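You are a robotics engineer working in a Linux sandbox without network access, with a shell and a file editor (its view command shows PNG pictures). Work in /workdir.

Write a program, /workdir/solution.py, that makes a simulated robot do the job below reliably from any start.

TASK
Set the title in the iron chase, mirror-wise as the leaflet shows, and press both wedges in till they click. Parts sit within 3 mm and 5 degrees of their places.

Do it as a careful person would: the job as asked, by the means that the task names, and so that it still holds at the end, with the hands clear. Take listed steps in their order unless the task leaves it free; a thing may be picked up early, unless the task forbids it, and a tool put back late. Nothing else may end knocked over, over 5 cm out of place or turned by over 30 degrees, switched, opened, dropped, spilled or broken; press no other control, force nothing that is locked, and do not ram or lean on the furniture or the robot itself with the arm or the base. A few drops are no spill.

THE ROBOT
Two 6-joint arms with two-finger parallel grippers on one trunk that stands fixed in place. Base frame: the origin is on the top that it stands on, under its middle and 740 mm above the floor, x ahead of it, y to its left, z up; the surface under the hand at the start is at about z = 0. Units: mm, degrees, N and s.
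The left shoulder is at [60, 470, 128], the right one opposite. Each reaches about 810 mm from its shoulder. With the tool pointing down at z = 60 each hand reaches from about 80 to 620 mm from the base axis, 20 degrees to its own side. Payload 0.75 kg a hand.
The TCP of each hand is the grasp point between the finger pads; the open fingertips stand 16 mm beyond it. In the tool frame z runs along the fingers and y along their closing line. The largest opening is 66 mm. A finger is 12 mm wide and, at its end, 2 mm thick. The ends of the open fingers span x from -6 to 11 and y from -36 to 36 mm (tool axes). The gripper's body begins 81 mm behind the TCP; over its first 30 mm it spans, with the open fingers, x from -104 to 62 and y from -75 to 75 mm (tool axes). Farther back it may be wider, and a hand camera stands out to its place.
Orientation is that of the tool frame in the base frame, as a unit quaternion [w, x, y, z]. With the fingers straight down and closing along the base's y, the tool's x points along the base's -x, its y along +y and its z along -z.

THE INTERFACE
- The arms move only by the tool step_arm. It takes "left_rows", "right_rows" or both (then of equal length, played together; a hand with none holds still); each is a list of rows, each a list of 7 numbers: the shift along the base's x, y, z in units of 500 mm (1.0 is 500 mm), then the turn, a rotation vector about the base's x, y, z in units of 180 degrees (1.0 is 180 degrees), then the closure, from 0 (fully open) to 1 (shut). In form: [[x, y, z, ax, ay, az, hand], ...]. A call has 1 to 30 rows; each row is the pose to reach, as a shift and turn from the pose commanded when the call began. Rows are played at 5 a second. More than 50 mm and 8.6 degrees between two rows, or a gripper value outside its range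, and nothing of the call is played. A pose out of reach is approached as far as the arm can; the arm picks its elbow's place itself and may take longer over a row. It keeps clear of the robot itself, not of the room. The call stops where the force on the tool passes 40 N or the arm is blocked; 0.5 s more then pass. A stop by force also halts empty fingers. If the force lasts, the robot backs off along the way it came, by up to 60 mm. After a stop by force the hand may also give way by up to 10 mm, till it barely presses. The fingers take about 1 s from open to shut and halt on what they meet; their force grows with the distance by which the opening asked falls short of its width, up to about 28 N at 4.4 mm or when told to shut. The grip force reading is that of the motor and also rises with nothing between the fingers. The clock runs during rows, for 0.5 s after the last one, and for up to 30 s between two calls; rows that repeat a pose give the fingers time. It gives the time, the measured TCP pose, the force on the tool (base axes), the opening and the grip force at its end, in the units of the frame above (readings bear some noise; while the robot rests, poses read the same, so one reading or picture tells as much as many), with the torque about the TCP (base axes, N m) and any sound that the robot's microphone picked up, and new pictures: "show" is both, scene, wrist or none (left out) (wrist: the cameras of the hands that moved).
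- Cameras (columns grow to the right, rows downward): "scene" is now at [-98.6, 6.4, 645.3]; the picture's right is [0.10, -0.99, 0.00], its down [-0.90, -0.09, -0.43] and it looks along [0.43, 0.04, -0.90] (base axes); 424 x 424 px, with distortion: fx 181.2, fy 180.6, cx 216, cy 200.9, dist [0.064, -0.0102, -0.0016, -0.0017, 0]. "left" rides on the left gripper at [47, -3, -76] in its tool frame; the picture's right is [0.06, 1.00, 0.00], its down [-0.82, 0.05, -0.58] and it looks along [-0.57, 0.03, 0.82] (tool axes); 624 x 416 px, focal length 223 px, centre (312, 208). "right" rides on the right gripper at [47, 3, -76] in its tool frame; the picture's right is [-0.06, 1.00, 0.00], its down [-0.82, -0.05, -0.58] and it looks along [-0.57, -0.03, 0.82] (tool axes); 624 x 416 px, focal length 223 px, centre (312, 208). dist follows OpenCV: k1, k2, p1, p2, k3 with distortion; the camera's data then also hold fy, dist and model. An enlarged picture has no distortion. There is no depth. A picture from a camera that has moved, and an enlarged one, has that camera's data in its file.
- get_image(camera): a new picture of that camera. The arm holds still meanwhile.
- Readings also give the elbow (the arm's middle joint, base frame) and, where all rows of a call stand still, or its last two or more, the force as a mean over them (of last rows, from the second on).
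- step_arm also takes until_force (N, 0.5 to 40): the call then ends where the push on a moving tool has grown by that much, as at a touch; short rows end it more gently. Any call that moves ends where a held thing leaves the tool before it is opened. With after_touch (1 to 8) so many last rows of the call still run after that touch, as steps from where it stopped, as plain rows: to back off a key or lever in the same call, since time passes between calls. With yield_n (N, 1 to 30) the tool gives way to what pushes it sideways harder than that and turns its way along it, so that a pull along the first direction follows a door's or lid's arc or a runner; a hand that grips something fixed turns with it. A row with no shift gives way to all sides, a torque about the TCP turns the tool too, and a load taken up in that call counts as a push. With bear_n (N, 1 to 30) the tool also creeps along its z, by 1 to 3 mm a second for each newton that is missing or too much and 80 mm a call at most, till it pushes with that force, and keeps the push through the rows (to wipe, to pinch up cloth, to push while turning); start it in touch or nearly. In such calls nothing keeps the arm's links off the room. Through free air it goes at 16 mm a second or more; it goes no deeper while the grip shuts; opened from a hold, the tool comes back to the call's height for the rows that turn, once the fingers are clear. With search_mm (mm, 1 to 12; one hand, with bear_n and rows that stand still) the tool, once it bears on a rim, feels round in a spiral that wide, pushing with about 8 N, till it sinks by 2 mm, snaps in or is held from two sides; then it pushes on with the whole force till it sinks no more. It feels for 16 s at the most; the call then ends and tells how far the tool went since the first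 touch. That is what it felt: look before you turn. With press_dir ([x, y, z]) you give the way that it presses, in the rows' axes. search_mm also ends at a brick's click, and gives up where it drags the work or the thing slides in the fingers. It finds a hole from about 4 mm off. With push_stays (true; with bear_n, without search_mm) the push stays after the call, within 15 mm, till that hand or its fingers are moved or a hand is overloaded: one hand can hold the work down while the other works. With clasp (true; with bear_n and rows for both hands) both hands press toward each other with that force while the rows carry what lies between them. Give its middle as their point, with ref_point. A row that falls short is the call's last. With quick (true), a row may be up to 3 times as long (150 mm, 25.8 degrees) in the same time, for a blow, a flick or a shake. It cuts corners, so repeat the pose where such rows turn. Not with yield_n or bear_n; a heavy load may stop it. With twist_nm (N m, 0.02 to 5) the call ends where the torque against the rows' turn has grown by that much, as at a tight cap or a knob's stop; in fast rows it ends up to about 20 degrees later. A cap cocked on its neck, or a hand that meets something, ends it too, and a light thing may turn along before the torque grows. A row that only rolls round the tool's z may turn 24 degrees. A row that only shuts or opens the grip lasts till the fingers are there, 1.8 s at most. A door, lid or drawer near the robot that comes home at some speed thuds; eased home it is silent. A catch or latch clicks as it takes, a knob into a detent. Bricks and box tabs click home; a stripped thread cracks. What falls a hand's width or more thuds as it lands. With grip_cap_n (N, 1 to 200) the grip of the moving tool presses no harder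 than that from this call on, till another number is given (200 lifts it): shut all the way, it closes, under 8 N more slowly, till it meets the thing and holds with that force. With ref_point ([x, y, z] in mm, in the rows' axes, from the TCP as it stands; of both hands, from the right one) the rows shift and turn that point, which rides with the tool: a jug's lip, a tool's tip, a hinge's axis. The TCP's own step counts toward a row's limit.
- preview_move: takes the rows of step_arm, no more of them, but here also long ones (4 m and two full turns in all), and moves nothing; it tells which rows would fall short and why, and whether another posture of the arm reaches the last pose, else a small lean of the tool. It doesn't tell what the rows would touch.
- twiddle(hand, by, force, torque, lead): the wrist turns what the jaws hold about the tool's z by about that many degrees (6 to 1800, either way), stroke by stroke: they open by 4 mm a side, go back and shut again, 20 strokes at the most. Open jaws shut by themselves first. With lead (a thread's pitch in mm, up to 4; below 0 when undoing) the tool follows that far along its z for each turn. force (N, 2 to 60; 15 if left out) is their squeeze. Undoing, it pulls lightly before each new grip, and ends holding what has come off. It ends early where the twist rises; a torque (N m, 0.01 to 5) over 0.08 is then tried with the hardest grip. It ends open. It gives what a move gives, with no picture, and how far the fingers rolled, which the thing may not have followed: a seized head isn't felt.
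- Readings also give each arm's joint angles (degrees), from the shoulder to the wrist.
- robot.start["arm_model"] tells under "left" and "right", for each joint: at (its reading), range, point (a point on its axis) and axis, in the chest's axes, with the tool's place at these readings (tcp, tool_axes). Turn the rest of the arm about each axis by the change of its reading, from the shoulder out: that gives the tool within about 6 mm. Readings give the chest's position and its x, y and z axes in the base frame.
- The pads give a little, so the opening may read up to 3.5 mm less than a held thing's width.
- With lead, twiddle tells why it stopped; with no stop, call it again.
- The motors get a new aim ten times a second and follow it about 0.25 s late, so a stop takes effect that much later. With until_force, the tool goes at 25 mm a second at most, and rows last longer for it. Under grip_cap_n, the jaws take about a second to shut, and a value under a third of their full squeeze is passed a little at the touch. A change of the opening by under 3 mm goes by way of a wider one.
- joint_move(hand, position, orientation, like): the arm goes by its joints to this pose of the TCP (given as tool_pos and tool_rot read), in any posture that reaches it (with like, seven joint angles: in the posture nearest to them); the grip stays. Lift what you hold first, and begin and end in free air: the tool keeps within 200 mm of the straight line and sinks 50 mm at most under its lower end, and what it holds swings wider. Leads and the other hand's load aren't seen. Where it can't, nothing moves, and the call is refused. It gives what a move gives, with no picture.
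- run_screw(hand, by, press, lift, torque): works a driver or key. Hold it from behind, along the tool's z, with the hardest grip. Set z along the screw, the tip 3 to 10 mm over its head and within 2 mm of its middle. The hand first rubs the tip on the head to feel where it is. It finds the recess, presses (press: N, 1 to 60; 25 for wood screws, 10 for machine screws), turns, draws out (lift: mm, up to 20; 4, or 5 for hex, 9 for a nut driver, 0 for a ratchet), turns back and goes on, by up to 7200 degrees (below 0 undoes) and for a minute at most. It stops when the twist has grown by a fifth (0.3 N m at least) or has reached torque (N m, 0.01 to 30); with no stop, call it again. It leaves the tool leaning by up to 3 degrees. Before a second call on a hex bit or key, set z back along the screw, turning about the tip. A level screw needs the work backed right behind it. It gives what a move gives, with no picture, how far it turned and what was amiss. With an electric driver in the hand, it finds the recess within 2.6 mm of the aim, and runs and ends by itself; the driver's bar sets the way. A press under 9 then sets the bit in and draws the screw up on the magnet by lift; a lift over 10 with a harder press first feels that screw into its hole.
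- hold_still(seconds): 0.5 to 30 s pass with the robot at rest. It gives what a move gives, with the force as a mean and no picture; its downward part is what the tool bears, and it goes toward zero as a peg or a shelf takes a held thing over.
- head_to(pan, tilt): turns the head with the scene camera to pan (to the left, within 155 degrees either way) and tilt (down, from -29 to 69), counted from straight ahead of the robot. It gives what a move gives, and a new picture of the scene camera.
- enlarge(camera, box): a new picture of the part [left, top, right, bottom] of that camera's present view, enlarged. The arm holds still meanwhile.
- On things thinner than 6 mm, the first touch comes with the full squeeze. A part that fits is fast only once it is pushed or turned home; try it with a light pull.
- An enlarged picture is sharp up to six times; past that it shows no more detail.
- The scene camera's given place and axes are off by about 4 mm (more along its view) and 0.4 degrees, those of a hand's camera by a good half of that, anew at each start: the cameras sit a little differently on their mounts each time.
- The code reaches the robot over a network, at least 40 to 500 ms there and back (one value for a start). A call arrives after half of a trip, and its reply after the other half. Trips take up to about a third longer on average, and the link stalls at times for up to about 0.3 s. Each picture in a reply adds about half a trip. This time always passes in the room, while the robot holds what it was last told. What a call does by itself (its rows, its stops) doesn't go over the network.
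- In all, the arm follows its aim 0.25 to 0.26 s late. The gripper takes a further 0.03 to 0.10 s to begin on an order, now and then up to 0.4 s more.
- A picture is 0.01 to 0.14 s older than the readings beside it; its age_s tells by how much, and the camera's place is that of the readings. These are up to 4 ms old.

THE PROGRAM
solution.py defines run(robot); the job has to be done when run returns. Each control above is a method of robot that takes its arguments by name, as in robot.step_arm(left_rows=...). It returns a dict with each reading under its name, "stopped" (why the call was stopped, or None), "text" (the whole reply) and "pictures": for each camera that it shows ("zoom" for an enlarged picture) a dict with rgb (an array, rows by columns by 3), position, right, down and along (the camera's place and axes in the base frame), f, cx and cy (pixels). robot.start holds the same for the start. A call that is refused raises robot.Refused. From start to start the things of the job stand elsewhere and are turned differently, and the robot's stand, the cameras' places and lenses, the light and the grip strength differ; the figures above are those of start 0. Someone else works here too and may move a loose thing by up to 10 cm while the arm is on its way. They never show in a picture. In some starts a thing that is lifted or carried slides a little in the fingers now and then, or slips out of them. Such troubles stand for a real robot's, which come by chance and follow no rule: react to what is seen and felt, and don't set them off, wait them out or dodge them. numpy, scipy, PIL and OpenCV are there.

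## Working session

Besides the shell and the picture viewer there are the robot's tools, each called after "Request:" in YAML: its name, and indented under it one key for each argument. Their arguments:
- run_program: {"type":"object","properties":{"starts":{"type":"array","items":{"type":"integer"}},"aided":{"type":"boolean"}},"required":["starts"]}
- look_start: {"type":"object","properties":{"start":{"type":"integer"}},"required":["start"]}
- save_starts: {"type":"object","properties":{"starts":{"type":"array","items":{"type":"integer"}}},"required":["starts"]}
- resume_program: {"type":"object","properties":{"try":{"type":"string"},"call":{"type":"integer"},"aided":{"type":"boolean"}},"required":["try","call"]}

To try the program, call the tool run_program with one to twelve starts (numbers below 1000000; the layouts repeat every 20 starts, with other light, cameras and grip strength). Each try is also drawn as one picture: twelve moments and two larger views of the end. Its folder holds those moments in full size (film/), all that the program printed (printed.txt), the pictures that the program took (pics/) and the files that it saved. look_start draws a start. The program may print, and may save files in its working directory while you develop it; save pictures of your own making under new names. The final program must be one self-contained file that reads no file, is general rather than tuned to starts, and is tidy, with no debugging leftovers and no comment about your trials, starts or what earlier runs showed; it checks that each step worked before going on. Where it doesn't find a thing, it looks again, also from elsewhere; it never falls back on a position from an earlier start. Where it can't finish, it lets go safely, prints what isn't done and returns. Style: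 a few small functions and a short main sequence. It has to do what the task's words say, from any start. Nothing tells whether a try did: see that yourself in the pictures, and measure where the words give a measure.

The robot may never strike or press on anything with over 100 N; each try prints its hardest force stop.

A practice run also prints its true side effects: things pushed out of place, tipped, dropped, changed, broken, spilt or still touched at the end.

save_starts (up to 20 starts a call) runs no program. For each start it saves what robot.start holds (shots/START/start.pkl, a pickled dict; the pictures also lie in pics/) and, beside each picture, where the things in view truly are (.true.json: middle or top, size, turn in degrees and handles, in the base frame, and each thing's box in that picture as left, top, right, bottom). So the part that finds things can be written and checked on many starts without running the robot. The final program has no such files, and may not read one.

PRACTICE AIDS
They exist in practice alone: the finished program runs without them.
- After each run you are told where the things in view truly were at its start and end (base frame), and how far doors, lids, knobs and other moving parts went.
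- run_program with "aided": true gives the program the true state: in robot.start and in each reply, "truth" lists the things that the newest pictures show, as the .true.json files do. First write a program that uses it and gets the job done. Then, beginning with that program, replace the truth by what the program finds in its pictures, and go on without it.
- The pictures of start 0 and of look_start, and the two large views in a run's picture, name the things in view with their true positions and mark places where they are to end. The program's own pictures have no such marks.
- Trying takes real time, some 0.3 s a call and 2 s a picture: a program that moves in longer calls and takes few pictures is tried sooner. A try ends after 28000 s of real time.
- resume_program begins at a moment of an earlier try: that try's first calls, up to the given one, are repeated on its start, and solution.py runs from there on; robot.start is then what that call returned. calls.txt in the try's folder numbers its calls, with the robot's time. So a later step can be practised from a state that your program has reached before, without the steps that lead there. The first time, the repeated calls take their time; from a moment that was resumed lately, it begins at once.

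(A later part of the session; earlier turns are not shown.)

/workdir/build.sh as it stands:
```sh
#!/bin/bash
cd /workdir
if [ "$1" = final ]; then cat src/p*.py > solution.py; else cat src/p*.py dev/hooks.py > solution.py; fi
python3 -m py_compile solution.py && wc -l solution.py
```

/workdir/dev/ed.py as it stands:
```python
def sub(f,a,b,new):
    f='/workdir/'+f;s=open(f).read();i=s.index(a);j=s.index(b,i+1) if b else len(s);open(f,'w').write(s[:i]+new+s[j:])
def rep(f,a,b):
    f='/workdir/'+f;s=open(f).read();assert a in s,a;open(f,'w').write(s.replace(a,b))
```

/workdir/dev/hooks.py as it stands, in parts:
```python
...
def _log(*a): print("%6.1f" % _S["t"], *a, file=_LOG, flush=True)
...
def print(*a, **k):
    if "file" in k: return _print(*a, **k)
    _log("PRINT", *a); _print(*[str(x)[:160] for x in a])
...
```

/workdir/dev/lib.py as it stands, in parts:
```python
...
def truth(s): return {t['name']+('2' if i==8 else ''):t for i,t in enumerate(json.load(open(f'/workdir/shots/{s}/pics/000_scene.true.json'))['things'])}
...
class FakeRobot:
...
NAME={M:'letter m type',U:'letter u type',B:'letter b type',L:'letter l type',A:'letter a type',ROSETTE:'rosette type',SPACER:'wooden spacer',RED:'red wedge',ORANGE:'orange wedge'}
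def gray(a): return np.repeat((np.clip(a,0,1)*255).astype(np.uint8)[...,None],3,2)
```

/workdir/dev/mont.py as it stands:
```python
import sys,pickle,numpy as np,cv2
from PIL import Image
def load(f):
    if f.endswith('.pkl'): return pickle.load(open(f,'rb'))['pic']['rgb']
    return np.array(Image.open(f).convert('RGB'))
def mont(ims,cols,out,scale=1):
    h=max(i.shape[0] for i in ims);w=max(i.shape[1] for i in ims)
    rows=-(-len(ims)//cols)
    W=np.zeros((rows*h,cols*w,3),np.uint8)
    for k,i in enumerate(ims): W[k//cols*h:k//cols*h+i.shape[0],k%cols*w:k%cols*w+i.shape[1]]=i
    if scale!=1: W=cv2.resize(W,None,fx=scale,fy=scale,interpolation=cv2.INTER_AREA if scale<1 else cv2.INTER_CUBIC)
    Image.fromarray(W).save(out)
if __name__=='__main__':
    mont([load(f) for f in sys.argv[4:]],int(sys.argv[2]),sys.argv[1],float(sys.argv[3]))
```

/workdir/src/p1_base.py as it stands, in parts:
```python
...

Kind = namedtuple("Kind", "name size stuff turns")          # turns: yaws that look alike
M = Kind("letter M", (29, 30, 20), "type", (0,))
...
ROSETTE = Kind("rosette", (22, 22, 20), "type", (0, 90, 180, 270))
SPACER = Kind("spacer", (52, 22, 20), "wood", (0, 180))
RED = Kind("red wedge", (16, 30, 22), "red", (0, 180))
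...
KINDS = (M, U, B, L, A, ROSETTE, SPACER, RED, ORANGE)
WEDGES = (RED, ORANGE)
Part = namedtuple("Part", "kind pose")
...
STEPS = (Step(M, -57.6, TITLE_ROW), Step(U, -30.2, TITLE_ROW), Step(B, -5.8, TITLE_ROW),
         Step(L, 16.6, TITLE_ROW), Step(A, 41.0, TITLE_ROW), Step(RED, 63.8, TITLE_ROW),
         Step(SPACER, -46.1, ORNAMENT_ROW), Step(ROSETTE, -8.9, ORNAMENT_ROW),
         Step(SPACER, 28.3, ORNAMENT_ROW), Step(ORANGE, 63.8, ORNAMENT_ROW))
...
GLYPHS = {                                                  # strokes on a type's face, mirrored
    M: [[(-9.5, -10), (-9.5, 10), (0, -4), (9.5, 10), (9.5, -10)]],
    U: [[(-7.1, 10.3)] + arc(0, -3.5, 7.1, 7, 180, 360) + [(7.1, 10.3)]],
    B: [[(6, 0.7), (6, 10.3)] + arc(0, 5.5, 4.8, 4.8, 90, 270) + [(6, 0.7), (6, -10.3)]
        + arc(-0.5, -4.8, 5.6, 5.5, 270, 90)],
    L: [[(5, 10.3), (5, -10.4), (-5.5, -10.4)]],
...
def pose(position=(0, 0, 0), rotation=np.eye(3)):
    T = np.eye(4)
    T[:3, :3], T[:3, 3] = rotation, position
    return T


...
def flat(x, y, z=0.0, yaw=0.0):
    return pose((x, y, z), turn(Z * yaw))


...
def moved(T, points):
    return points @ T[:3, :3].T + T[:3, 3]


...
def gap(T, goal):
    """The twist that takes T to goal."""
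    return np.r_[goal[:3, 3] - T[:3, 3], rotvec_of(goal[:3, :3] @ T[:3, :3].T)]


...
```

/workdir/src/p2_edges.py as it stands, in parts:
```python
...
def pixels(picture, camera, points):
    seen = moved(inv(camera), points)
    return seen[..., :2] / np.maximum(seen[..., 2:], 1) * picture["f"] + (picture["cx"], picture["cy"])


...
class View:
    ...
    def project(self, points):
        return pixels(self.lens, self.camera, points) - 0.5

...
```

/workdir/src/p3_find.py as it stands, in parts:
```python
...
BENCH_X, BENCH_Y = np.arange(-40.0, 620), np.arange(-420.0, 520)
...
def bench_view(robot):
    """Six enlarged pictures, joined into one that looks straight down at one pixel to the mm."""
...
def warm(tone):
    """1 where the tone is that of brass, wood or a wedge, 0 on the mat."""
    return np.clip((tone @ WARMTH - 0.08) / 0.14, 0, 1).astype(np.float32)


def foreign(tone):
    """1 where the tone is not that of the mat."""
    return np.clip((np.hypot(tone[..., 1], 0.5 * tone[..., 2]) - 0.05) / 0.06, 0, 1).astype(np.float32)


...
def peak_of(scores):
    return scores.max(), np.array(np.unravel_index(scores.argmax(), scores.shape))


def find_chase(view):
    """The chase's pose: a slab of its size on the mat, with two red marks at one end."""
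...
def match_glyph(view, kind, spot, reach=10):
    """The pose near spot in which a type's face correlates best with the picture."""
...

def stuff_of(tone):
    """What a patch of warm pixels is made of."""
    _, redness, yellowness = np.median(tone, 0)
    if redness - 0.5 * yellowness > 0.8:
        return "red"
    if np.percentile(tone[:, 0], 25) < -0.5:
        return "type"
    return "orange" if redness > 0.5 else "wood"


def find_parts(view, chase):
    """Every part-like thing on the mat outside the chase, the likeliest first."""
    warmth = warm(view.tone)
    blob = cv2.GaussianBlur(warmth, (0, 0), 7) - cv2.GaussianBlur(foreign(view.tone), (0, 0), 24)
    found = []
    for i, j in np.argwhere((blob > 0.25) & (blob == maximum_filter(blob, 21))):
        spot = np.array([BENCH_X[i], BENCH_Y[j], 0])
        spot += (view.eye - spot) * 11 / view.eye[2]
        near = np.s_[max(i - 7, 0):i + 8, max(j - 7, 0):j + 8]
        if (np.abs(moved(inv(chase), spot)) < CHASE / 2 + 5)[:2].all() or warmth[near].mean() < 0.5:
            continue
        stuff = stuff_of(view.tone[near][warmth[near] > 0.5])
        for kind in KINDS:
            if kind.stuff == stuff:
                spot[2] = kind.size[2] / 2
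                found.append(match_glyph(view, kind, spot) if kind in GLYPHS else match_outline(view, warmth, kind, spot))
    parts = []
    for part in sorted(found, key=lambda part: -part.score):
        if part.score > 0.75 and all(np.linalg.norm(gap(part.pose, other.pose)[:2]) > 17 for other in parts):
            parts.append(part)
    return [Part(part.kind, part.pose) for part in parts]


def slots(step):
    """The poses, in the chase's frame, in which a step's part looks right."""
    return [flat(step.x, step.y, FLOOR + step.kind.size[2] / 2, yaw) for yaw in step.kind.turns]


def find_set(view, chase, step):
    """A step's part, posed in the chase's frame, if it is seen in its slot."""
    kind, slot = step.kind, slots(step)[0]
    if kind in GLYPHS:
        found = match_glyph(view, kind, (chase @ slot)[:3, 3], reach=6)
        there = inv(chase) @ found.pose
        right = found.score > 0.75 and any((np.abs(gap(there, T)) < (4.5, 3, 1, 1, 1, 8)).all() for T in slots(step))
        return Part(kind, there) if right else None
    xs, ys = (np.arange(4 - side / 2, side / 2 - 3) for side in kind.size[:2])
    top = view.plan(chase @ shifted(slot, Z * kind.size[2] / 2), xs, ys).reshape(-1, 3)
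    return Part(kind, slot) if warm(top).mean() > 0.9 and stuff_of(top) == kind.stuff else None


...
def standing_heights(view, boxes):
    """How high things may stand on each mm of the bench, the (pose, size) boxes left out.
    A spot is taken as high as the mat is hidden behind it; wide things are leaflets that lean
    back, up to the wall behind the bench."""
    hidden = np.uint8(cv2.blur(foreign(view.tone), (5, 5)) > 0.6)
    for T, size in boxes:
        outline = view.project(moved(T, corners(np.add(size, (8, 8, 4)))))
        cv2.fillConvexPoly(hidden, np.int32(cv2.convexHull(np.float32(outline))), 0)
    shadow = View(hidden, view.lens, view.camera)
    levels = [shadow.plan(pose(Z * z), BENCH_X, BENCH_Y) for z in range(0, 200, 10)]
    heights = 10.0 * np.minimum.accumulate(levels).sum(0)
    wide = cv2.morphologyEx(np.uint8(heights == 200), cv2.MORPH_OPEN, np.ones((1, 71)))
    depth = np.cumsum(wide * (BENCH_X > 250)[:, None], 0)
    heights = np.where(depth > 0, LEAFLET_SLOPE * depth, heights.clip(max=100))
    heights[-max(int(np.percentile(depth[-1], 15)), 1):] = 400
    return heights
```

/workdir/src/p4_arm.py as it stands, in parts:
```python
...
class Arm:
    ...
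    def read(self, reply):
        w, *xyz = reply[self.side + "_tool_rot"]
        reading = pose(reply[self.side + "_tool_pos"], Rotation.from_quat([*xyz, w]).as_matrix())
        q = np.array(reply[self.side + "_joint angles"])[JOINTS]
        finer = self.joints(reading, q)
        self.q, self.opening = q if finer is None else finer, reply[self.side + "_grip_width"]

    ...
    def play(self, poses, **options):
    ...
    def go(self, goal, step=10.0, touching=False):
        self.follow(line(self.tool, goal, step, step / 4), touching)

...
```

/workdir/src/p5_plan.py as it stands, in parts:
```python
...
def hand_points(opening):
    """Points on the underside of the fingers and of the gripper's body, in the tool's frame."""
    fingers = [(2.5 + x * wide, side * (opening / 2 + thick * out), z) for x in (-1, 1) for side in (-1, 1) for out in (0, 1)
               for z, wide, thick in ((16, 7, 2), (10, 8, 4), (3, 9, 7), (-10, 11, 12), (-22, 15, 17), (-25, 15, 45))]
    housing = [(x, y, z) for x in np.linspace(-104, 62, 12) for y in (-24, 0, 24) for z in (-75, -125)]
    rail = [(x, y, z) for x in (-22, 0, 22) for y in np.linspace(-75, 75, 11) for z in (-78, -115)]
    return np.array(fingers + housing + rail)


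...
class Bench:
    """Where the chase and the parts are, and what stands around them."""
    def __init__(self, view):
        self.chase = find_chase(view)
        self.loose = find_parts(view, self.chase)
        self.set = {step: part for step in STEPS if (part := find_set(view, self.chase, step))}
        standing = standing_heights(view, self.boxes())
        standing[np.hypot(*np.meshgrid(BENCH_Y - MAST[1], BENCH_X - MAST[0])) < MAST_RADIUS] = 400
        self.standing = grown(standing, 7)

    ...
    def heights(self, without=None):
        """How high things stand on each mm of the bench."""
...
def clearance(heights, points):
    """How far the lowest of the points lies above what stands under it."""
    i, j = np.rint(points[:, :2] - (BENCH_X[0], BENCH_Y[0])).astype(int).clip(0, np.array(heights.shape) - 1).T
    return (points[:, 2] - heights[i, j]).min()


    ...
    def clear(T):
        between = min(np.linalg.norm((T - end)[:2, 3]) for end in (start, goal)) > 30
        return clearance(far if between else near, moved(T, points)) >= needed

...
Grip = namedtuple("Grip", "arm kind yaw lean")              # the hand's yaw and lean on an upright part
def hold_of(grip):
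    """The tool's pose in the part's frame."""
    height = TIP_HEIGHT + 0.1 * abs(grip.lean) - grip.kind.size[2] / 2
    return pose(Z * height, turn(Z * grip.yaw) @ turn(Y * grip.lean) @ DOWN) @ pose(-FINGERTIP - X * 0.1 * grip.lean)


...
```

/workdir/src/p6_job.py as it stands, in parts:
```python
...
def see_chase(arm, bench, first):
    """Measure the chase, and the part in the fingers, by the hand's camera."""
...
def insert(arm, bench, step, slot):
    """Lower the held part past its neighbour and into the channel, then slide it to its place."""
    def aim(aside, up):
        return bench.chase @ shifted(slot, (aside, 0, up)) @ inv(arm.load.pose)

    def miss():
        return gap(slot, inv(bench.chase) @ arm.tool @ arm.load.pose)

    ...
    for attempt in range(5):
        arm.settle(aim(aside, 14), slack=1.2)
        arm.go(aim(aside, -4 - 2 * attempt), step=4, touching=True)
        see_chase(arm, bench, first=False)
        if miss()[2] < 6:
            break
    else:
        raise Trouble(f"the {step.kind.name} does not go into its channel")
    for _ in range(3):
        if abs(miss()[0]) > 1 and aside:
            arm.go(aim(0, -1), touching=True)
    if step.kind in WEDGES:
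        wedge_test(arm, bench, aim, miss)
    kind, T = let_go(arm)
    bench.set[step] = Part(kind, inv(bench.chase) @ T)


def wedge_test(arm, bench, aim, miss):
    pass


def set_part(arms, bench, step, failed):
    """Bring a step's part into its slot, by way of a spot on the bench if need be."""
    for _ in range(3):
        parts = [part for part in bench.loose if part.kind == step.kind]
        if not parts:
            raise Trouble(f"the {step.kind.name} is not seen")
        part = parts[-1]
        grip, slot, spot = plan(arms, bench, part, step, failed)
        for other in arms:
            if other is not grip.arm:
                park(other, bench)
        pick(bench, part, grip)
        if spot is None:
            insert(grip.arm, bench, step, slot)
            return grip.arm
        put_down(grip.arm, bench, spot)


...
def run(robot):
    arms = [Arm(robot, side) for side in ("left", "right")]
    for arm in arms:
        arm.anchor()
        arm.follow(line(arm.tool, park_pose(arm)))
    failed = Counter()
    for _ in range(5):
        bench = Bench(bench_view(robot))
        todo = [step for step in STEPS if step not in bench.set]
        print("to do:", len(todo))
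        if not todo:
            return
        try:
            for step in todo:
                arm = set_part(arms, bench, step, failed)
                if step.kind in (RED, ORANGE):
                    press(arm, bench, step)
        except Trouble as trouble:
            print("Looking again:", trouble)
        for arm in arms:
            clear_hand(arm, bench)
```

```bash
cd /workdir; cut -c1-210 runs/014_start0/log.txt | head -90
```

```text
   0.0 fingers 1.0 [ 1.8 -1.7 -0.4]
   0.0 fingers 1.0 [ 0.1  0.5 -0.4]
   5.3   move left n 11 to [270. 480. 240.] miss [-2.4 -0.8  2.6 -0.2 -0.5  0. ]  trim [0.51, -0.01] w 66.4
  11.8   move right n 18 to [ 270. -480.  240.] miss [ 0.2  1.1  1.4 -0.  -0.6  0.2]  trim [0.24, 0.02] w 65.8
  13.4 enlarge keys ['stopped', 'text', '4.71 times; it has an f, cx and cy of its own', 'truth', 'pictures']
  13.4 PRINT to do: 10
  13.4 PLAN call 11 cpu 1.0 ('letter M', 'right', 0, 0, 'direct')
  37.0   move right n 26 to [ 210.6 -108.7   72.5] miss [ 0.2 -0.5 -2.3 -0.2  0.  -0.1]  trim [0.08, -0.09] w 45.1
  37.0   fit 1 letter M  sup 1.00 doubt [0.2 0.1 0.6] chg [-6.2  2.   0.3  1.4  0.4 -1.7]
  40.1   move right n 3 to [ 208.9 -110.8   49.4] miss [ 0.9 -0.2 -1.  -0.4  0.1 -0.2]  trim [-0.03, 0.01] w 45.1
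  42.3   move right n 3 to [ 208.9 -110.8   27.4] miss [ 0.2 -0.4  0.7 -0.3  0.2  0.3]  trim [-0.05, 0.09] w 45.1
  42.3   fit 2 letter M  sup 0.90 doubt [0.1 0.1 0.3] chg [-0.6 -0.4  0.   0.   0.   0.2]
  47.7   move right n 5 to [ 208.7 -111.    72.4] miss [-0.  -0.5  0.3 -0.2  0.   0.1]  trim [-0.06, 0.13] w 29.5
  47.7   fit 3 letter M held sup 0.99 doubt [0.1 0.1 0.3] chg [ 1.3  0.1 -0.2  0.8 -0.4  0.1]
  47.7 PICK call 21 cpu 1.3 ('held', array([ 0.2, -0.2,  0.2,  0.1, -1.1, -0.1]), 'err', array([-0.3,  0.6, -0.7, -1. ,  1.2, -0.9]))
  56.0   move right n 22 to [359.7 -17.4  80.6] miss [ 0.3 -1.9 -2.  -0.1  0.  -0. ]  trim [0.09, -0.43] w 29.5
  56.0   fit 4 letter M held sup 1.00 doubt [0.1 0.1 0.3] chg [-0.3  0.  -0.2  0.1  0.5  0. ]
  56.0   fit 5 chase  sup 0.91 doubt [0.1 0.1 0.2] chg [ 0.2 -1.  -3.7 -0.5 -0.7 -3.3]
  56.0 SEE_CHASE call 24 cpu 0.6 est [-59.6  22.   63.5] yaw 3.3 true [-59.3  21.1  61.5] yaw 3.0
  59.1   move right n 2 to [352.4 -20.4  68.8] miss [ 0.1  0.5 -2.9 -0.5  0.2 -0.3]  trim [-0.13, -0.21] w 29.5
  61.5   move right n 3 to [352.5 -20.4  49.8] miss [-0.4 -0.4 -1.1 -0.3  0.1  0.2]  trim [-0.18, -0.18] w 29.5
  61.5   fit 6 letter M held sup 0.77 doubt [0.1 0.1 0.3] chg [-0.1 -0.  -0.2  0.1  0.1 -0. ]
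  61.5   fit 7 chase  sup 0.66 doubt [0.1 0.1 0.3] chg [ 1.9 -0.2  0.3  0.1 -0.2  0.1]
  61.5 SEE_CHASE call 27 cpu 0.4 est [-51.3  24.3  30.2] yaw 0.1 true [-52.2  23.8  29.5] yaw 0.0
  64.2   move right n 1 to [353.8 -20.3  49.9] miss [-0.   1.7  0.6  0.3 -0.2  0.1]  trim [-0.18, -0.17] w 29.5
  66.0   move right n 1 to [353.8 -20.3  49.9] miss [-0.9 -0.2 -0.5 -0.1  0.1  0.1]  trim [-0.18, -0.19] w 29.5
  68.6   move right n 5 to [353.8 -20.3  31.9] miss [ 0.6  0.2  5.2  0.1 -0.   0. ] touch trim [-0.18, -0.19] w 29.5
  68.6   fit 8 letter M held sup 0.70 doubt [0.2 0.1 0.3] chg [-0.1 -0.1 -0.1  0.   0.4 -0. ]
  68.6   fit 9 chase  sup 0.88 doubt [0.1 0.1 0.3] chg [-1.1  0.  -0.2  0.   0.2  0.1]
  68.6 SEE_CHASE call 31 cpu 0.4 est [-56.   24.   19.5] yaw -0.1 true [-56.2  24.   18.5] yaw 0.0
  71.5   move right n 1 to [356.7 -20.3  35. ] miss [-0.7 -0.   2.6  0.1 -0.1 -0.1] touch trim [-0.18, -0.19] w 29.5
  75.5   move right n 4 to [358.2 -18.3  74.4] miss [ 0.6  1.   1.9 -0.2  0.  -0.1]  trim [-0.32, 0.08] w 38.5
  75.5 INSERT call 34 cpu 2.0 ('off slot', array([ 0.7, -0. ,  1.6, -0.1,  0.1, -0.1]), 'err', array([-0.4,  0.4, -0.9, -0.2,  1.6, -1.8]))
  75.5 preview left hand would fall short: row 19, 20, 21, 22 (row 19: the arm would meet the other arm; short by 19.0 mm and 6.0 degrees; no cle
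  75.5 PLAN call 34 cpu 1.0 ('letter U', 'left', 0, 0, 'direct')
  87.7   move right n 34 to [ 270. -480.  240.] miss [-1.4  0.6  2.3 -0.  -1.2  0.2]  trim [0.24, -0.12] w 38.5
  95.6   move left n 19 to [108.3 128.3  72.5] miss [ 0.9  1.8 -5.6  0.3 -0.3  0.1]  trim [0.21, -0.49] w 44.7
  95.6   fit 10 letter U  sup 1.00 doubt [0.2 0.1 0.5] chg [-10.1  -8.    3.5  -1.9   1.9   7.1]
  98.9   move left n 4 to [106.9 129.2  49.2] miss [ 0.8 -0.3 -0.4  0.3  0.2 -0.1]  trim [0.13, -0.4] w 44.7
 101.1   move left n 3 to [106.9 129.2  27.2] miss [ 0.5 -0.9 -1.2  0.2 -0.1 -0.3]  trim [0.01, -0.32] w 44.7
 101.1   fit 11 letter U  sup 0.95 doubt [0.1 0.1 0.3] chg [-1.1  0.   0.8 -0.   0.1  0.1]
 103.7   move left n 1 to [106.7 129.3  27.3] miss [-0.6 -1.2  1.4 -0.1  0.3  0.4]  trim [0.02, -0.24] w 44.7
 107.9   move left n 5 to [106.7 129.3  72.3] miss [ 0.1 -0.3  0.7  0.  -0.3 -0. ]  trim [0.03, -0.2] w 29.4
 107.9   fit 12 letter U held sup 1.00 doubt [0.1 0.1 0.3] chg [-0.2  0.2 -0.1  0.1 -0.1 -0.1]
 107.9 PICK call 46 cpu 1.2 ('held', array([ 1.3,  0.2,  1.9, -0. ,  0.5,  0.1]), 'err', array([-0.1,  0.5,  0.3, -2.8,  0.8, -4.3]))
 114.4   move left n 17 to [338.2 -20.1  82.3] miss [-0.9 -1.6  0.5  0.1  0.3 -0.1]  trim [-0.42, 0.36] w 29.4
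 114.4   fit 13 letter U held sup 1.00 doubt [0.1 0.1 0.3] chg [-0.1 -0.   0.2 -0.1  0.1 -0. ]
 114.4   fit 14 chase  sup 0.78 doubt [0.1 0.1 0.2] chg [ 3.5  5.2 -2.8  0.6  0.3  5.2]
 114.4 SEE_CHASE call 48 cpu 0.6 est [-32.1  33.2  66.8] yaw -5.3 true [-32.9  32.2  65.5] yaw -5.0
 117.8   move left n 3 to [328.1 -16.6  70.1] miss [ 2.   1.7 -1.7  0.2 -0.3 -0.1]  trim [-0.41, 0.2] w 29.4
 120.0   move left n 3 to [328.1 -16.6  51.1] miss [-0.6 -1.4  2.6 -0.6  0.1  0.1]  trim [-0.32, 0.17] w 29.4
 120.0   fit 15 letter U held sup 1.00 doubt [0.1 0.1 0.3] chg [-0.1 -0.  -0.  -0.1  0.2 -0. ]
 120.0   fit 16 chase  sup 0.93 doubt [0.1 0.1 0.1] chg [-0.8 -0.2  0.2  0.1 -0.1  0.1]
 120.0 SEE_CHASE call 51 cpu 0.4 est [-26.2  25.4  34.3] yaw 0.0 true [-26.1  24.9  33.5] yaw 1.0
 122.8   move left n 1 to [328.8 -16.6  51.2] miss [ 1.2  0.6  1.3 -0.1 -0.2  0. ]  trim [-0.25, 0.12] w 29.4
 125.6   move left n 5 to [328.8 -16.6  33.2] miss [ 0.4 -0.4  5.  -0.3 -0.3 -0.1] touch trim [-0.25, 0.12] w 29.4
 125.6   fit 17 letter U held sup 0.89 doubt [0.2 0.2 0.4] chg [-0.7 -0.2 -0.8 -0.1  1.8  0. ]
 125.6   fit 18 chase  sup 1.00 doubt [0.1 0.1 0.1] chg [-0.3 -0.4 -0.1 -0.  -0.1 -0. ]
 125.6 SEE_CHASE call 54 cpu 0.4 est [-27.3  24.3  18.3] yaw -0.1 true [-28.2  24.   18.5] yaw 0.0
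 128.5   move left n 1 to [331.6 -16.4  36.8] miss [-2.5 -0.9  1.7  0.1  0.1 -0.3] touch trim [-0.25, 0.12] w 29.4
 130.3   move left n 1 to [331.6 -16.4  36.8] miss [-2.4 -0.9  1.5 -0.   0.1 -0.3] touch trim [-0.25, 0.12] w 29.4
 132.2   move left n 1 to [331.6 -16.4  36.8] miss [-2.2 -0.9  1.5 -0.   0.1 -0.2] touch trim [-0.25, 0.12] w 29.4
 136.2   move left n 4 to [331.4 -18.6  72.6] miss [ 0.6 -0.3  0.5 -0.1 -0.   0. ]  trim [-0.27, 0.19] w 38.2
 136.2 INSERT call 59 cpu 2.0 ('off slot', array([ 2.3,  0.8,  0.5,  0. , -0.1, -0.2]), 'err', array([ 0.1,  0.3,  0.1, -2.6,  0.6, -5.7]))
 136.2 PRINT Looking again: no way to bring the letter B to its place
 149.2   move left n 34 to [270. 480. 240.] miss [-1.5 -0.2  2.3 -0.2 -0.9 -0.3]  trim [0.29, 0.09] w 47.1
 152.4 PRINT to do: 8
 152.4 PRINT Looking again: no way to bring the letter B to its place
 168.2 PRINT to do: 8
 168.2 PRINT Looking again: no way to bring the letter B to its place
 184.1 PRINT to do: 8
 184.1 PRINT Looking again: no way to bring the letter B to its place
 199.8 PRINT to do: 8
 199.8 PRINT Looking again: no way to bring the letter B to its place
```

View /workdir/runs/014_start0/film.png

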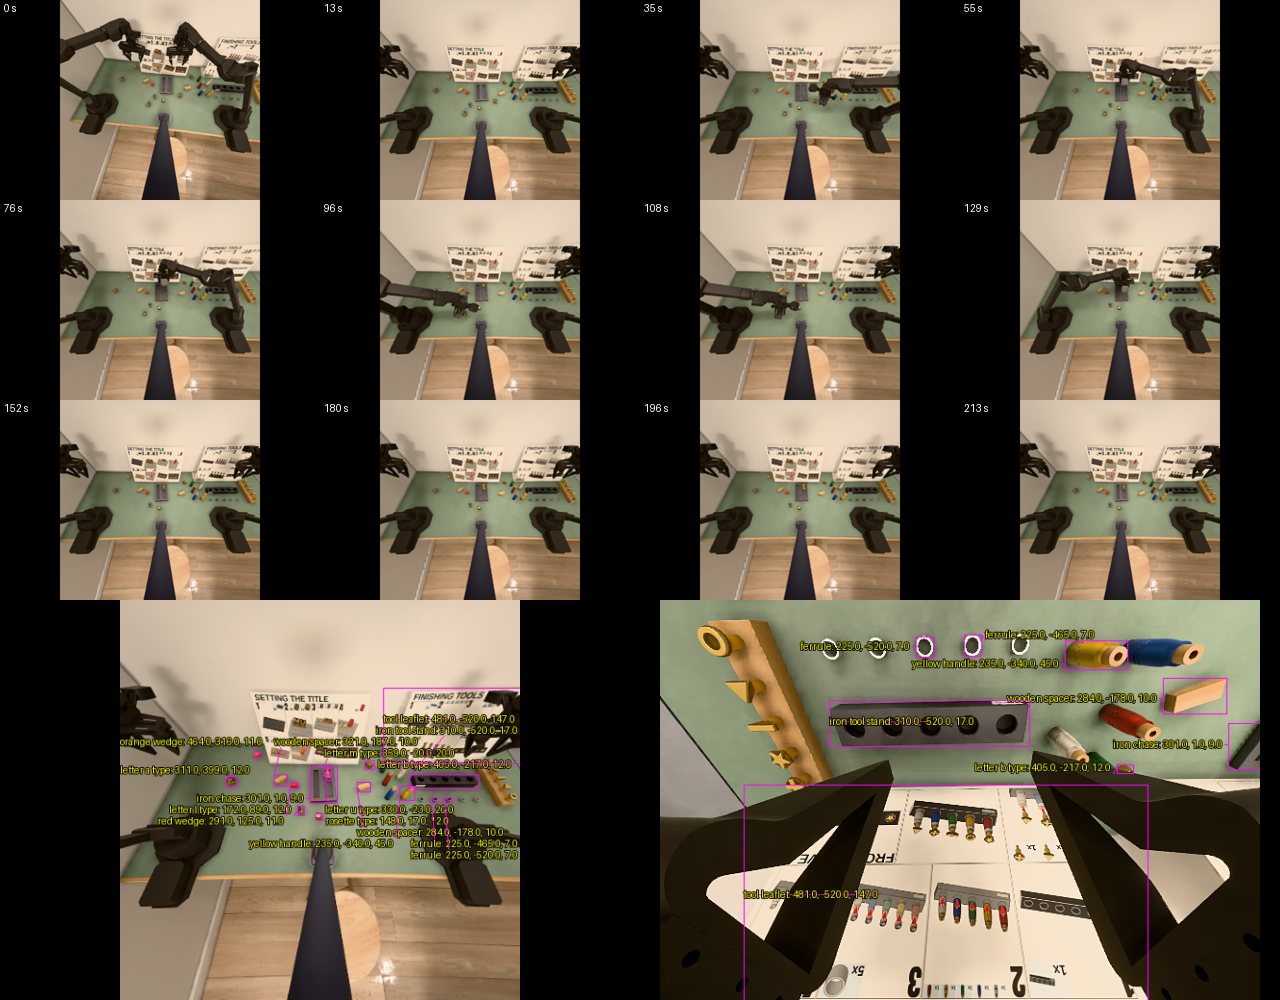

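```bash
cd /workdir; cat > dev/p1.py <<'E'
from lib import *
class R:
    start=pickle.load(open('shots/0/start.pkl','rb'))
    def preview_move(**k): return dict(text='ok')
def getbench(f): return Bench(bench_view(FakeRobot(f)))
def hmap(b,h=None):
    h=b.heights() if h is None else h
    im=cv2.applyColorMap(np.uint8(np.clip(h,0,200)*255/200),cv2.COLORMAP_JET)[...,::-1].copy();im[h==0]=255
    return im[::-1,::-1]
if __name__=='__main__':
    arms=[Arm(R,s) for s in('left','right')]
    b=getbench('runs/014_start0/survey1.pkl');print([(s.kind.name,gap(slots(s)[0],p.pose)) for s,p in b.set.items()])
    part=[p for p in b.loose if p.kind==B][0];h=b.heights(without=part)
    for yaw in(0,180,90,270):
        print(yaw,[(l,round(clearance(h,moved(part.pose@hold_of(g),hand_points(45))))) for l in(0,14,-14,28,-28) for g in [Grip(arms[1],B,yaw,l)]])
    v=bench_view(FakeRobot('runs/014_start0/survey1.pkl'))
    mont([hmap(b),gray(v.tone[::-1,::-1,0]*.4+.5)],1,'pics/m.png',.8)
E
python3 dev/p1.py
```

```text
[('letter M', array([ 1.  , -0.05,  0.  ,  0.  ,  0.  ,  1.11])), ('letter U', array([ 2.05,  0.9 ,  0.  ,  0.  ,  0.  , -2.89]))]
0 [(0, -48), (14, -51), (-14, -54), (28, -99), (-28, -61)]
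180 [(0, -48), (14, -54), (-14, -51), (28, -61), (-28, -58)]
90 [(0, -116), (14, -194), (-14, -51), (28, -313), (-28, -58)]
270 [(0, 2), (14, -51), (-14, -56), (28, -58), (-28, -150)]
```

View /workdir/pics/m.png

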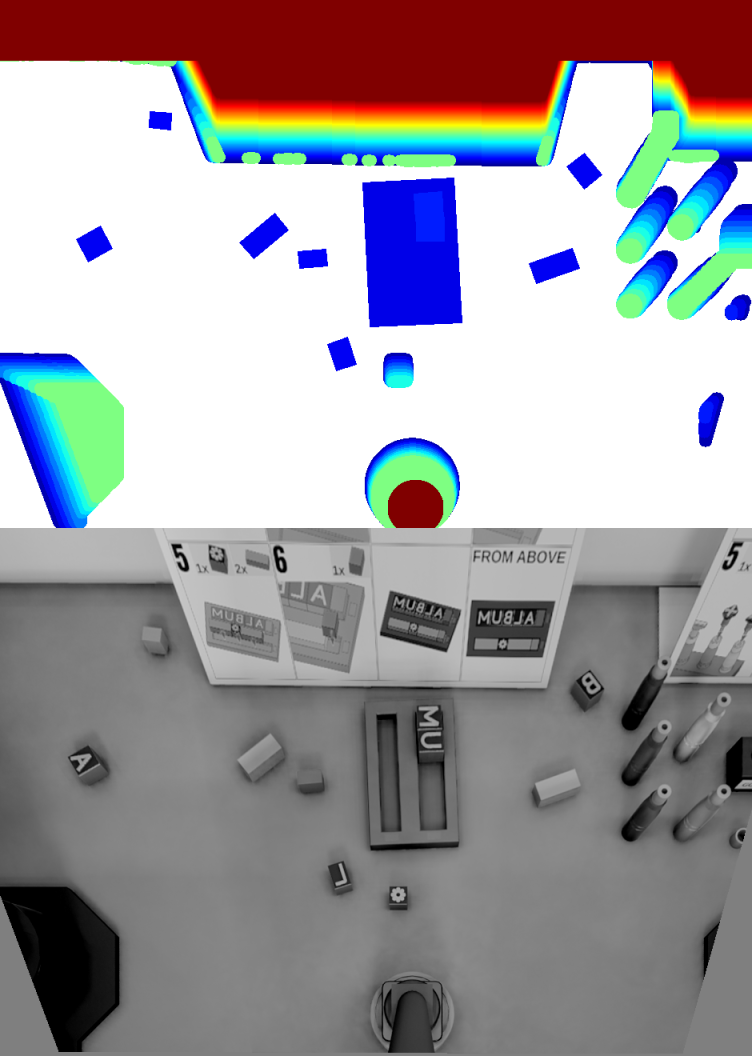

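```bash
cd /workdir; python3 - <<'E'
import sys;sys.path.insert(0,'dev')
from lib import *
a=load('runs/007_start7/pics/000_left.png');b=load('runs/007_start7/pics/026_left.png')
g=lambda im:((im/255.)**.45*255).astype(np.uint8)
mont([g(a),g(b)],2,'pics/m.png',1.15)
E
ls runs/003_start7/pics runs/004_start7/pics runs/002_start1/pics | grep png | tr '\n' ' '; ls runs/014_start0/film
```

```text
000_left.png 000_right.png 000_scene.png 000_left.png 000_right.png 000_scene.png 001_scene.png 002_zoom.png 003_zoom.png 004_zoom.png 005_zoom.png 006_zoom.png 007_zoom.png 008_zoom.png 009_zoom.png 010_left.png 000_left.png 000_right.png 000_scene.png 001_scene.png 002_zoom.png 005_left.png 006_zoom.png 009_left.png 010_zoom.png 012_left.png 013_zoom.png 016_left.png 017_zoom.png 019_left.png 022_left.png 024_left.png 025_zoom.png 028_left.png 056_left.png 084_left.png 113_left.png 00_0s.png
01_13s.png
02_35s.png
03_55s.png
04_76s.png
05_96s.png
06_108s.png
07_129s.png
08_152s.png
09_180s.png
10_196s.png
11_213s.png
```

View /workdir/pics/m.png

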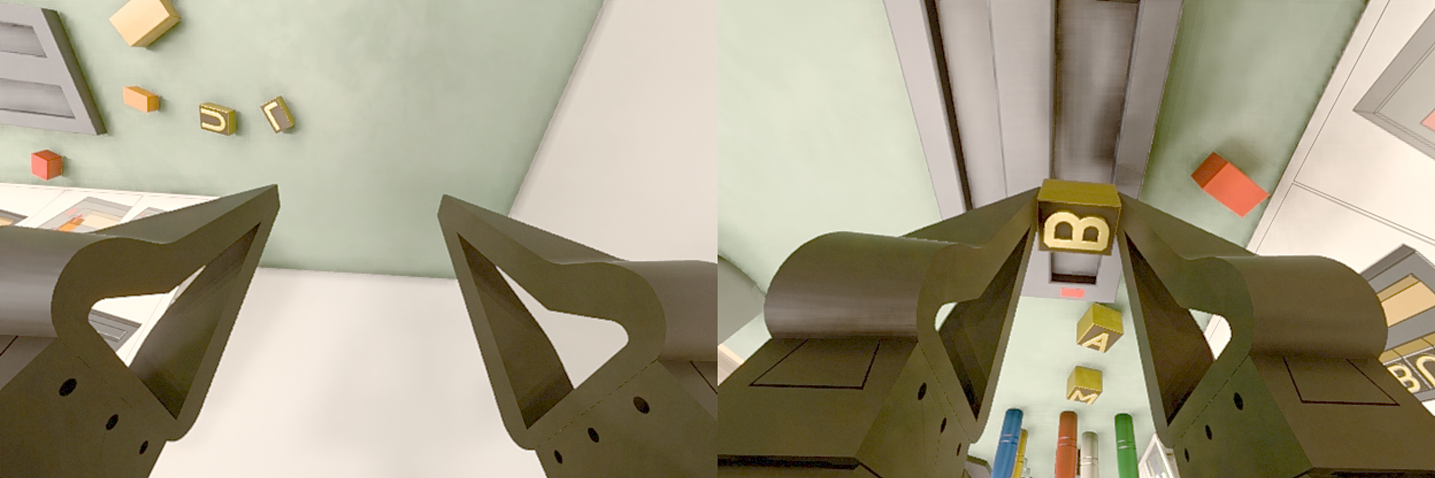

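```bash
cd /workdir; cat > dev/p2.py <<'E'
from lib import *
for i in range(5):
    v=bench_view(FakeRobot(f'runs/014_start0/survey{i}.pkl'));c=find_chase(v)
    print(i,[p.kind.name[-3:] for p in find_parts(v,c)])
    warmth=warm(v.tone);blob=cv2.GaussianBlur(warmth,(0,0),7)-cv2.GaussianBlur(foreign(v.tone),(0,0),24)
    i0,j0=int(152-BENCH_X[0]),int(17-BENCH_Y[0]);w=blob[i0-15:i0+15,j0-15:j0+15];s,at=peak_of(w);i,j=at+(i0-15,j0-15);near=np.s_[i-7:i+8,j-7:j+8]
    print(s,at,warmth[near].mean(),stuff_of(v.tone[near][warmth[near]>.5]),np.percentile(v.tone[near][warmth[near]>.5][:,0],[5,10,25,50,75,90]),match_glyph(v,ROSETTE,np.array([148,17,10.])).score)
E
python3 dev/p2.py; cat dev/t2.py
```

```text
0 ['r L', 'r U', 'dge', 'r M', 'r A', 'cer', 'r B', 'cer', 'dge']
0.6884651 [19 20] 1.0 wood [-0.92 -0.84 -0.46  0.21  0.37  0.38] 0.9580604
1 ['r L', 'r A', 'cer', 'dge', 'r B', 'cer', 'dge']
0.68898237 [19 20] 1.0 wood [-0.93 -0.87 -0.46  0.21  0.37  0.38] 0.9579434
2 ['r L', 'r A', 'dge', 'cer', 'r B', 'cer', 'dge']
0.6893188 [19 20] 1.0 wood [-0.93 -0.86 -0.48  0.21  0.37  0.38] 0.9580394
3 ['r L', 'r A', 'dge', 'cer', 'r B', 'cer', 'dge']
0.68863046 [19 20] 1.0 wood [-0.93 -0.86 -0.48  0.21  0.37  0.38] 0.9578011
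4 ['r L', 'r A', 'dge', 'cer', 'r B', 'cer', 'dge']
0.6889822 [19 20] 1.0 wood [-0.93 -0.86 -0.47  0.21  0.37  0.38] 0.9577055
from lib import *
ims=[]
for s in (3,9,10,11,12,16,17,19):
    t0=time.time();v=bench_view(FakeRobot(f'runs/008_start{s}/survey.pkl'));T=truth(s);t1=time.time()
    c=find_chase(v);t=T['iron chase'];t2=time.time()
    P=find_parts(v,c.pose);t3=time.time()
    print(s,'chase %.2f'%c.score,gap(flat(*t['centre'][:2],0,t['yaw']),c.pose)[[0,1,5]].round(1),'times %.1f %.1f %.1f'%(t1-t0,t2-t1,t3-t2))
    good=[];bad=[]
    for p in P:
        ts=[t for n,t in T.items() if n.startswith(NAME[p.kind]) and np.hypot(*(np.array(t['centre'])-p.pose[:3,3])[:2])<15]
        if ts:
            k=360/len(p.kind.turns);good.append('%s %.2f %+.0f'%(p.kind.name.split()[-1][0] if p.kind in GLYPHS else p.kind.name[:3],p.score,(yaw_of(p.pose)-ts[0]['yaw']+k/2)%k-k/2))
        else: bad.append('%s %.2f (%.0f,%.0f)'%(p.kind.name,p.score,*p.pose[:2,3]))
    print('  ',len(good),min(p.score for p in P),bad[:3])
    H=standing_heights(v,[(c.pose@pose(Z*9),CHASE)]+[(p.pose,p.kind.size) for p in P]);print('   h %.1f'%(time.time()-t3))
    if s in(3,10,12,16): ims+= [gray((H/400)**.5)[::-1,::-1]]
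mont(ims,2,'pics/m.png',.7)
```

```bash
cd /workdir; python3 - <<'E'
exec(open('dev/ed.py').read())
F='src/p3_find.py'
sub(F,'def stuff_of(tone):','def find_parts','''def colour_of(tone):
    """The colour of a patch of warm pixels."""
    _, redness, yellowness = np.median(tone, 0)
    return "red" if redness - 0.5 * yellowness > 0.8 else "orange" if redness > 0.5 else "yellow"


''')
sub(F,'        stuff = stuff_of(','    parts = []','''        colour = colour_of(view.tone[near][warmth[near] > 0.5])
        for kind in KINDS:
            spot[2] = kind.size[2] / 2
            if kind in GLYPHS:
                found.append(match_glyph(view, kind, spot))
            elif kind.colour == colour:
                found.append(match_outline(view, warmth, kind, spot))
''')
rep(F,'stuff_of(top) == kind.stuff','colour_of(top) == kind.colour')
rep(F,'range(0, 200, 10)]\n    heights = 10.0 *','range(0, 200, 5)]\n    heights = 5.0 *')
rep(F,'heights.clip(max=100)','heights.clip(max=95)')
B='src/p1_base.py'
rep(B,'"name size stuff turns")  ','"name size colour turns") ')
rep(B,'"type"','"yellow"');rep(B,'"wood"','"yellow"')
P='src/p5_plan.py'
rep(P,'(-22, 15, 17), (-25, 15, 45))]','(-24, 15, 17), (-42, 20, 25),\n                                      (-60, 22, 30), (-70, 20, 42))]')
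E
cat > dev/t2.py <<'E'
"""finder test on every saved first survey"""
from lib import *
import re
fs={}
for f in sorted(glob.glob('runs/008_*/survey.pkl')+glob.glob('runs/*/survey0.pkl')): fs[int(re.search(r'start(\d+)',f)[1])]=f
_mg,_mo=match_glyph,match_outline;ALL=[]
def match_glyph(*a,**k): r=_mg(*a,**k);ALL.append(r);return r
def match_outline(*a,**k): r=_mo(*a,**k);ALL.append(r);return r
for s,f in sorted(fs.items()):
    if sys.argv[1:] and str(s) not in sys.argv[1:]: continue
    t0=time.time();v=bench_view(FakeRobot(f));T=truth(s%20);ALL.clear()
    c=find_chase(v);t=T['iron chase'];P=find_parts(v,c)
    good=[];bad=[]
    for p in ALL:
        ts=[t for n,t in T.items() if n.startswith(NAME[p.kind]) and np.hypot(*(np.array(t['centre'])-p.pose[:3,3])[:2])<15]
        (good if ts else bad).append((round(float(p.score),2),p.kind.name,*p.pose[:2,3].round().tolist()))
    print(s,gap(flat(*t['centre'][:2],0,t['yaw']),c)[[0,1,5]].round(1),len(P),min(good),max(bad),'%.1fs'%(time.time()-t0))
E
python3 dev/t2.py; python3 dev/p1.py
```

```text
[('letter M', array([ 1.  , -0.05,  0.  ,  0.  ,  0.  ,  1.11])), ('letter U', array([ 2.05,  0.9 ,  0.  ,  0.  ,  0.  , -2.89]))]
0 [(0, -26), (14, -31), (-14, -47), (28, -99), (-28, -54)]
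180 [(0, -26), (14, -47), (-14, -31), (28, -54), (-28, -40)]
90 [(0, -116), (14, -194), (-14, -31), (28, -313), (-28, -40)]
270 [(0, 7), (14, -31), (-14, -56), (28, -45), (-28, -150)]Traceback (most recent call last):
  File "/workdir/dev/t2.py", line 17, in <module>
    print(s,gap(flat(*t['centre'][:2],0,t['yaw']),c)[[0,1,5]].round(1),len(P),min(good),max(bad),'%.1fs'%(time.time()-t0))
                                                                              ~~~^^^^^^
ValueError: min() iterable argument is empty
```

```bash
cd /workdir; sed -i 's/^for s,f in sorted(fs.items()):/import lib;lib.match_glyph,lib.match_outline=match_glyph,match_outline\nfor s,f in sorted(fs.items()):/' dev/t2.py; python3 dev/t2.py
```

```text
0 [3.1 3.4 0.4] 10 (0.88, 'orange wedge', 469.0, 320.0) (0.71, 'spacer', 249.0, -344.0) 4.6s
3 [-4.7 -2.1  0.5] 10 (0.88, 'spacer', 242.0, 200.0) (0.7, 'orange wedge', 300.0, -320.0) 4.0s
9 [-1.3  2.1 -0.1] 10 (0.9, 'spacer', 286.0, 229.0) (0.69, 'spacer', 245.0, -400.0) 3.6s
10 [ 2.6 -4.2  0.1] 10 (0.89, 'spacer', 292.0, -196.0) (0.7, 'letter L', 265.0, 130.0) 3.7s
11 [-8.4 -0.9  0.2] 10 (0.84, 'spacer', 252.0, 357.0) (0.72, 'spacer', 241.0, -346.0) 3.8s
12 [0.6 4.1 0.4] 10 (0.89, 'spacer', 166.0, 23.0) (0.75, 'letter L', 493.0, 279.0) 4.5s
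16 [-5.6 -3.   0.1] 10 (0.78, 'spacer', 291.0, 222.0) (0.73, 'spacer', 193.0, -358.0) 5.0s
17 [ 6.7 -0.7  0.4] 10 (0.82, 'spacer', 221.0, 182.0) (0.7, 'letter L', 193.0, -79.0) 3.4s
19 [-2.1  4.2 -0.5] 11 (0.78, 'spacer', 308.0, 390.0) (0.75, 'spacer', 244.0, -294.0) 3.4s
```

```bash
cd /workdir; cat > dev/t5.py <<'E'
from lib import *
import re
fs={}
for f in sorted(glob.glob('runs/008_*/survey.pkl')+glob.glob('runs/*/survey0.pkl')): fs[int(re.search(r'start(\d+)',f)[1])]=f
for s,f in sorted(fs.items()):
    v=bench_view(FakeRobot(f));T=truth(s%20);c=find_chase(v);off=c[:3,3]-np.r_[T['iron chase']['centre'][:2],0];o=[]
    for n,t in T.items():
        if any(k in n for k in('spacer','wedge','yellow h')):
            j,i=np.int32(v.project(np.array(t['centre'])+off));near=np.s_[i-7:i+8,j-7:j+8];p=v.tone[near].reshape(-1,3);p=p[warm(p)>.5]
            if len(p): o.append('%s %s'%(n[:3],np.median(p,0)))
    print(s,*o)
E
python3 dev/t5.py
```

```text
0 woo [0.09 0.39 0.34] woo [0.24 0.37 0.28] red [-0.41  1.4   0.36] ora [-0.15  0.73  1.47]
3 woo [0.13 0.37 0.32] woo [0.23 0.36 0.25] red [-0.07  1.06 -0.02] ora [0.12 0.66 0.44]
9 woo [0.23 0.35 0.25] woo [0.28 0.33 0.18] red [-0.08  1.2   0.03] ora [0.05 0.73 0.96]
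10 woo [0.16 0.35 0.25] woo [0.34 0.31 0.2 ] red [-0.17  1.24  0.1 ] ora [0.06 0.63 0.54]
11 woo [0.21 0.38 0.28] woo [0.31 0.35 0.21] red [-0.14  1.21  0.05] ora [-0.03  0.7   0.67]
12 woo [0.22 0.31 0.23] woo [0.24 0.35 0.23] red [-0.39  1.34  0.25] ora [-0.31  0.73  1.72]
16 woo [0.18 0.39 0.35] woo [0.25 0.38 0.31] red [-0.13  1.42  0.23] ora [0.2  0.72 0.78]
17 woo [0.17 0.34 0.24] woo [0.29 0.31 0.14] red [-0.08  1.06 -0.05] ora [0.16 0.59 0.22]
19 woo [0.23 0.33 0.17] woo [0.23 0.31 0.11] red [-0.13  1.2   0.02] ora [-0.28  0.68  0.83] yel [-0.29  0.34  1.97]
```

```bash
cd /workdir; python3 - <<'E'
exec(open('dev/ed.py').read())
F='src/p3_find.py'
rep(F,'''    return "red" if redness - 0.5 * yellowness > 0.8 else "orange" if redness > 0.5 else "yellow"
''','''    if redness > 0.5:
        return "red" if redness - 0.5 * yellowness > 0.8 else "orange"
    return "yellow" if yellowness > 0.8 else "wood"
''')
rep('src/p1_base.py','(52, 22, 20), "yellow"','(52, 22, 20), "wood"')
rep(F,'''def find_parts(view, chase):
    """Every part-like thing on the mat outside the chase, the likeliest first."""''','''def find_parts(view, chase, wanted):
    """The likeliest parts on the mat outside the chase; wanted counts them by kind."""''')
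rep(F,'        for kind in KINDS:\n            spot[2]','        for kind in wanted:\n            spot[2]')
sub(F,'    parts = []\n','def slots','''    parts = []
    for kind, T, score in sorted(found, key=lambda part: -part.score):
        apart = all(np.linalg.norm(gap(T, other.pose)[:2]) > 17 for other in parts)
        if score > 0.75 and apart and sum(other.kind == kind for other in parts) < wanted[kind]:
            parts.append(Part(kind, T))
    return parts


''')
P='src/p5_plan.py'
rep(P,'''        self.loose = find_parts(view, self.chase)
        self.set = {step: part for step in STEPS if (part := find_set(view, self.chase, step))}
''','''        self.set = {step: part for step in STEPS if (part := find_set(view, self.chase, step))}
        self.loose = find_parts(view, self.chase, Counter(step.kind for step in STEPS if step not in self.set))
''')
J='src/p6_job.py'
sub(J,'    for _ in range(3):\n        if abs(miss()[0])','    if step.kind in WEDGES:\n        wedge','''    further = 0
    for _ in range(3 if aside else 0):
        arm.go(aim(-further, 1), touching=True)
        further += miss()[0]
        if abs(miss()[0]) < 0.8:
            break
''')
sub(J,'def wedge_test','def set_part','''def wedge_test(arm, bench, aim, miss):
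    for down in (8, 14, 20, 28, 36, 44):
        arm.go(aim(0, -down), step=3, touching=True)
        see_chase(arm, bench, first=False)
        r = arm.play([arm.command] * 3)
        _log("WEDGE", down, miss(), r[arm.side + "_wrist_force"], r["text"][-200:])
    arm.go(aim(0, 0), step=5, touching=True)


''')
sub(J,'                if step.kind in (RED','        except Trouble','')
E
sed -i 's/P=find_parts(v,c)/P=find_parts(v,c,Counter(x.kind for x in STEPS))/' dev/t2.py; python3 dev/t2.py 19 16; ./build.sh
```

```text
16 [-5.6 -3.   0.1] 10 (0.78, 'spacer', 291.0, 222.0) (0.67, 'letter L', 111.0, 336.0) 3.8s
19 [-2.1  4.2 -0.5] 10 (0.78, 'spacer', 308.0, 390.0) (0.73, 'letter A', 191.0, 102.0) 3.6s
1137 solution.py
```

Request:
run_program:
  starts: [0]
  aided: true

```text
start 0: the program ran to its end; ended at 228 s after 155 calls; force stops 0; side effects: none; picture: runs/015_start0/film.png
truly, at the start (base frame, mm): iron chase middle [301.0, 1.0, 9.0], turned -178.0 degrees; letter m type middle [206.0, -116.0, 12.0], turned 74.0 degrees; letter u type middle [103.0, 127.0, 12.0], turned -96.0 degrees; letter b type middle [405.0, -217.0, 12.0], turned -53.0 degrees; letter l type middle [172.0, 89.0, 12.0], turned -72.0 degrees; letter a type middle [311.0, 399.0, 12.0], turned -150.0 degrees; rosette type middle [148.0, 17.0, 12.0], turned -90.0 degrees; wooden spacer middle [321.0, 187.0, 10.0], turned -51.0 degrees; wooden spacer middle [284.0, -178.0, 10.0], turned -70.0 degrees; red wedge middle [291.0, 125.0, 11.0], turned 5.0 degrees; orange wedge middle [464.0, 316.0, 11.0], turned 173.0 degrees; title leaflet middle [476.0, 41.0, 147.0], turned -90.0 degrees; green handle middle [375.0, -275.0, 45.0], turned -90.0 degrees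; red handle middle [305.0, -275.0, 45.0], turned -90.0 degrees; blue handle middle [235.0, -275.0, 45.0], turned -90.0 degrees; white handle middle [335.0, -340.0, 45.0], turned -90.0 degrees
truly, at the end (base frame, mm): iron chase middle [301.0, 1.0, 9.0], turned -178.0 degrees; letter m type middle [359.0, -21.0, 20.0], turned -178.0 degrees; letter u type middle [332.0, -22.0, 20.0], turned -178.0 degrees; letter b type middle [405.0, -217.0, 12.0], turned -53.0 degrees; letter l type middle [172.0, 89.0, 12.0], turned -72.0 degrees; letter a type middle [311.0, 399.0, 12.0], turned -150.0 degrees; rosette type middle [148.0, 17.0, 12.0], turned -90.0 degrees; wooden spacer middle [321.0, 187.0, 10.0], turned -51.0 degrees; wooden spacer middle [284.0, -178.0, 10.0], turned -70.0 degrees; red wedge middle [291.0, 125.0, 11.0], turned 5.0 degrees; orange wedge middle [464.0, 316.0, 11.0], turned 173.0 degrees; iron tool stand middle [310.0, -520.0, 17.0], turned -90.0 degrees; ferrule middle [225.0, -465.0, 7.0], turned -90.0 degrees; tool leaflet middle [481.0, -520.0, 147.0], turned -90.0 degrees; ferrule middle [225.0, -520.0, 7.0], turned -90.0 degrees; yellow handle middle [235.0, -340.0, 45.0], turned -90.0 degrees
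to do: 10
Looking again: the letter U is not where it was
to do: 9
Looking again: no way to bring the letter B to its place
to do: 8
Looking again: no way to bring the letter B to its place
to do: 8
Looking again: no way to bring the letter B to its place
to do: 8
Looking again: no way to bring the letter B to its place
```

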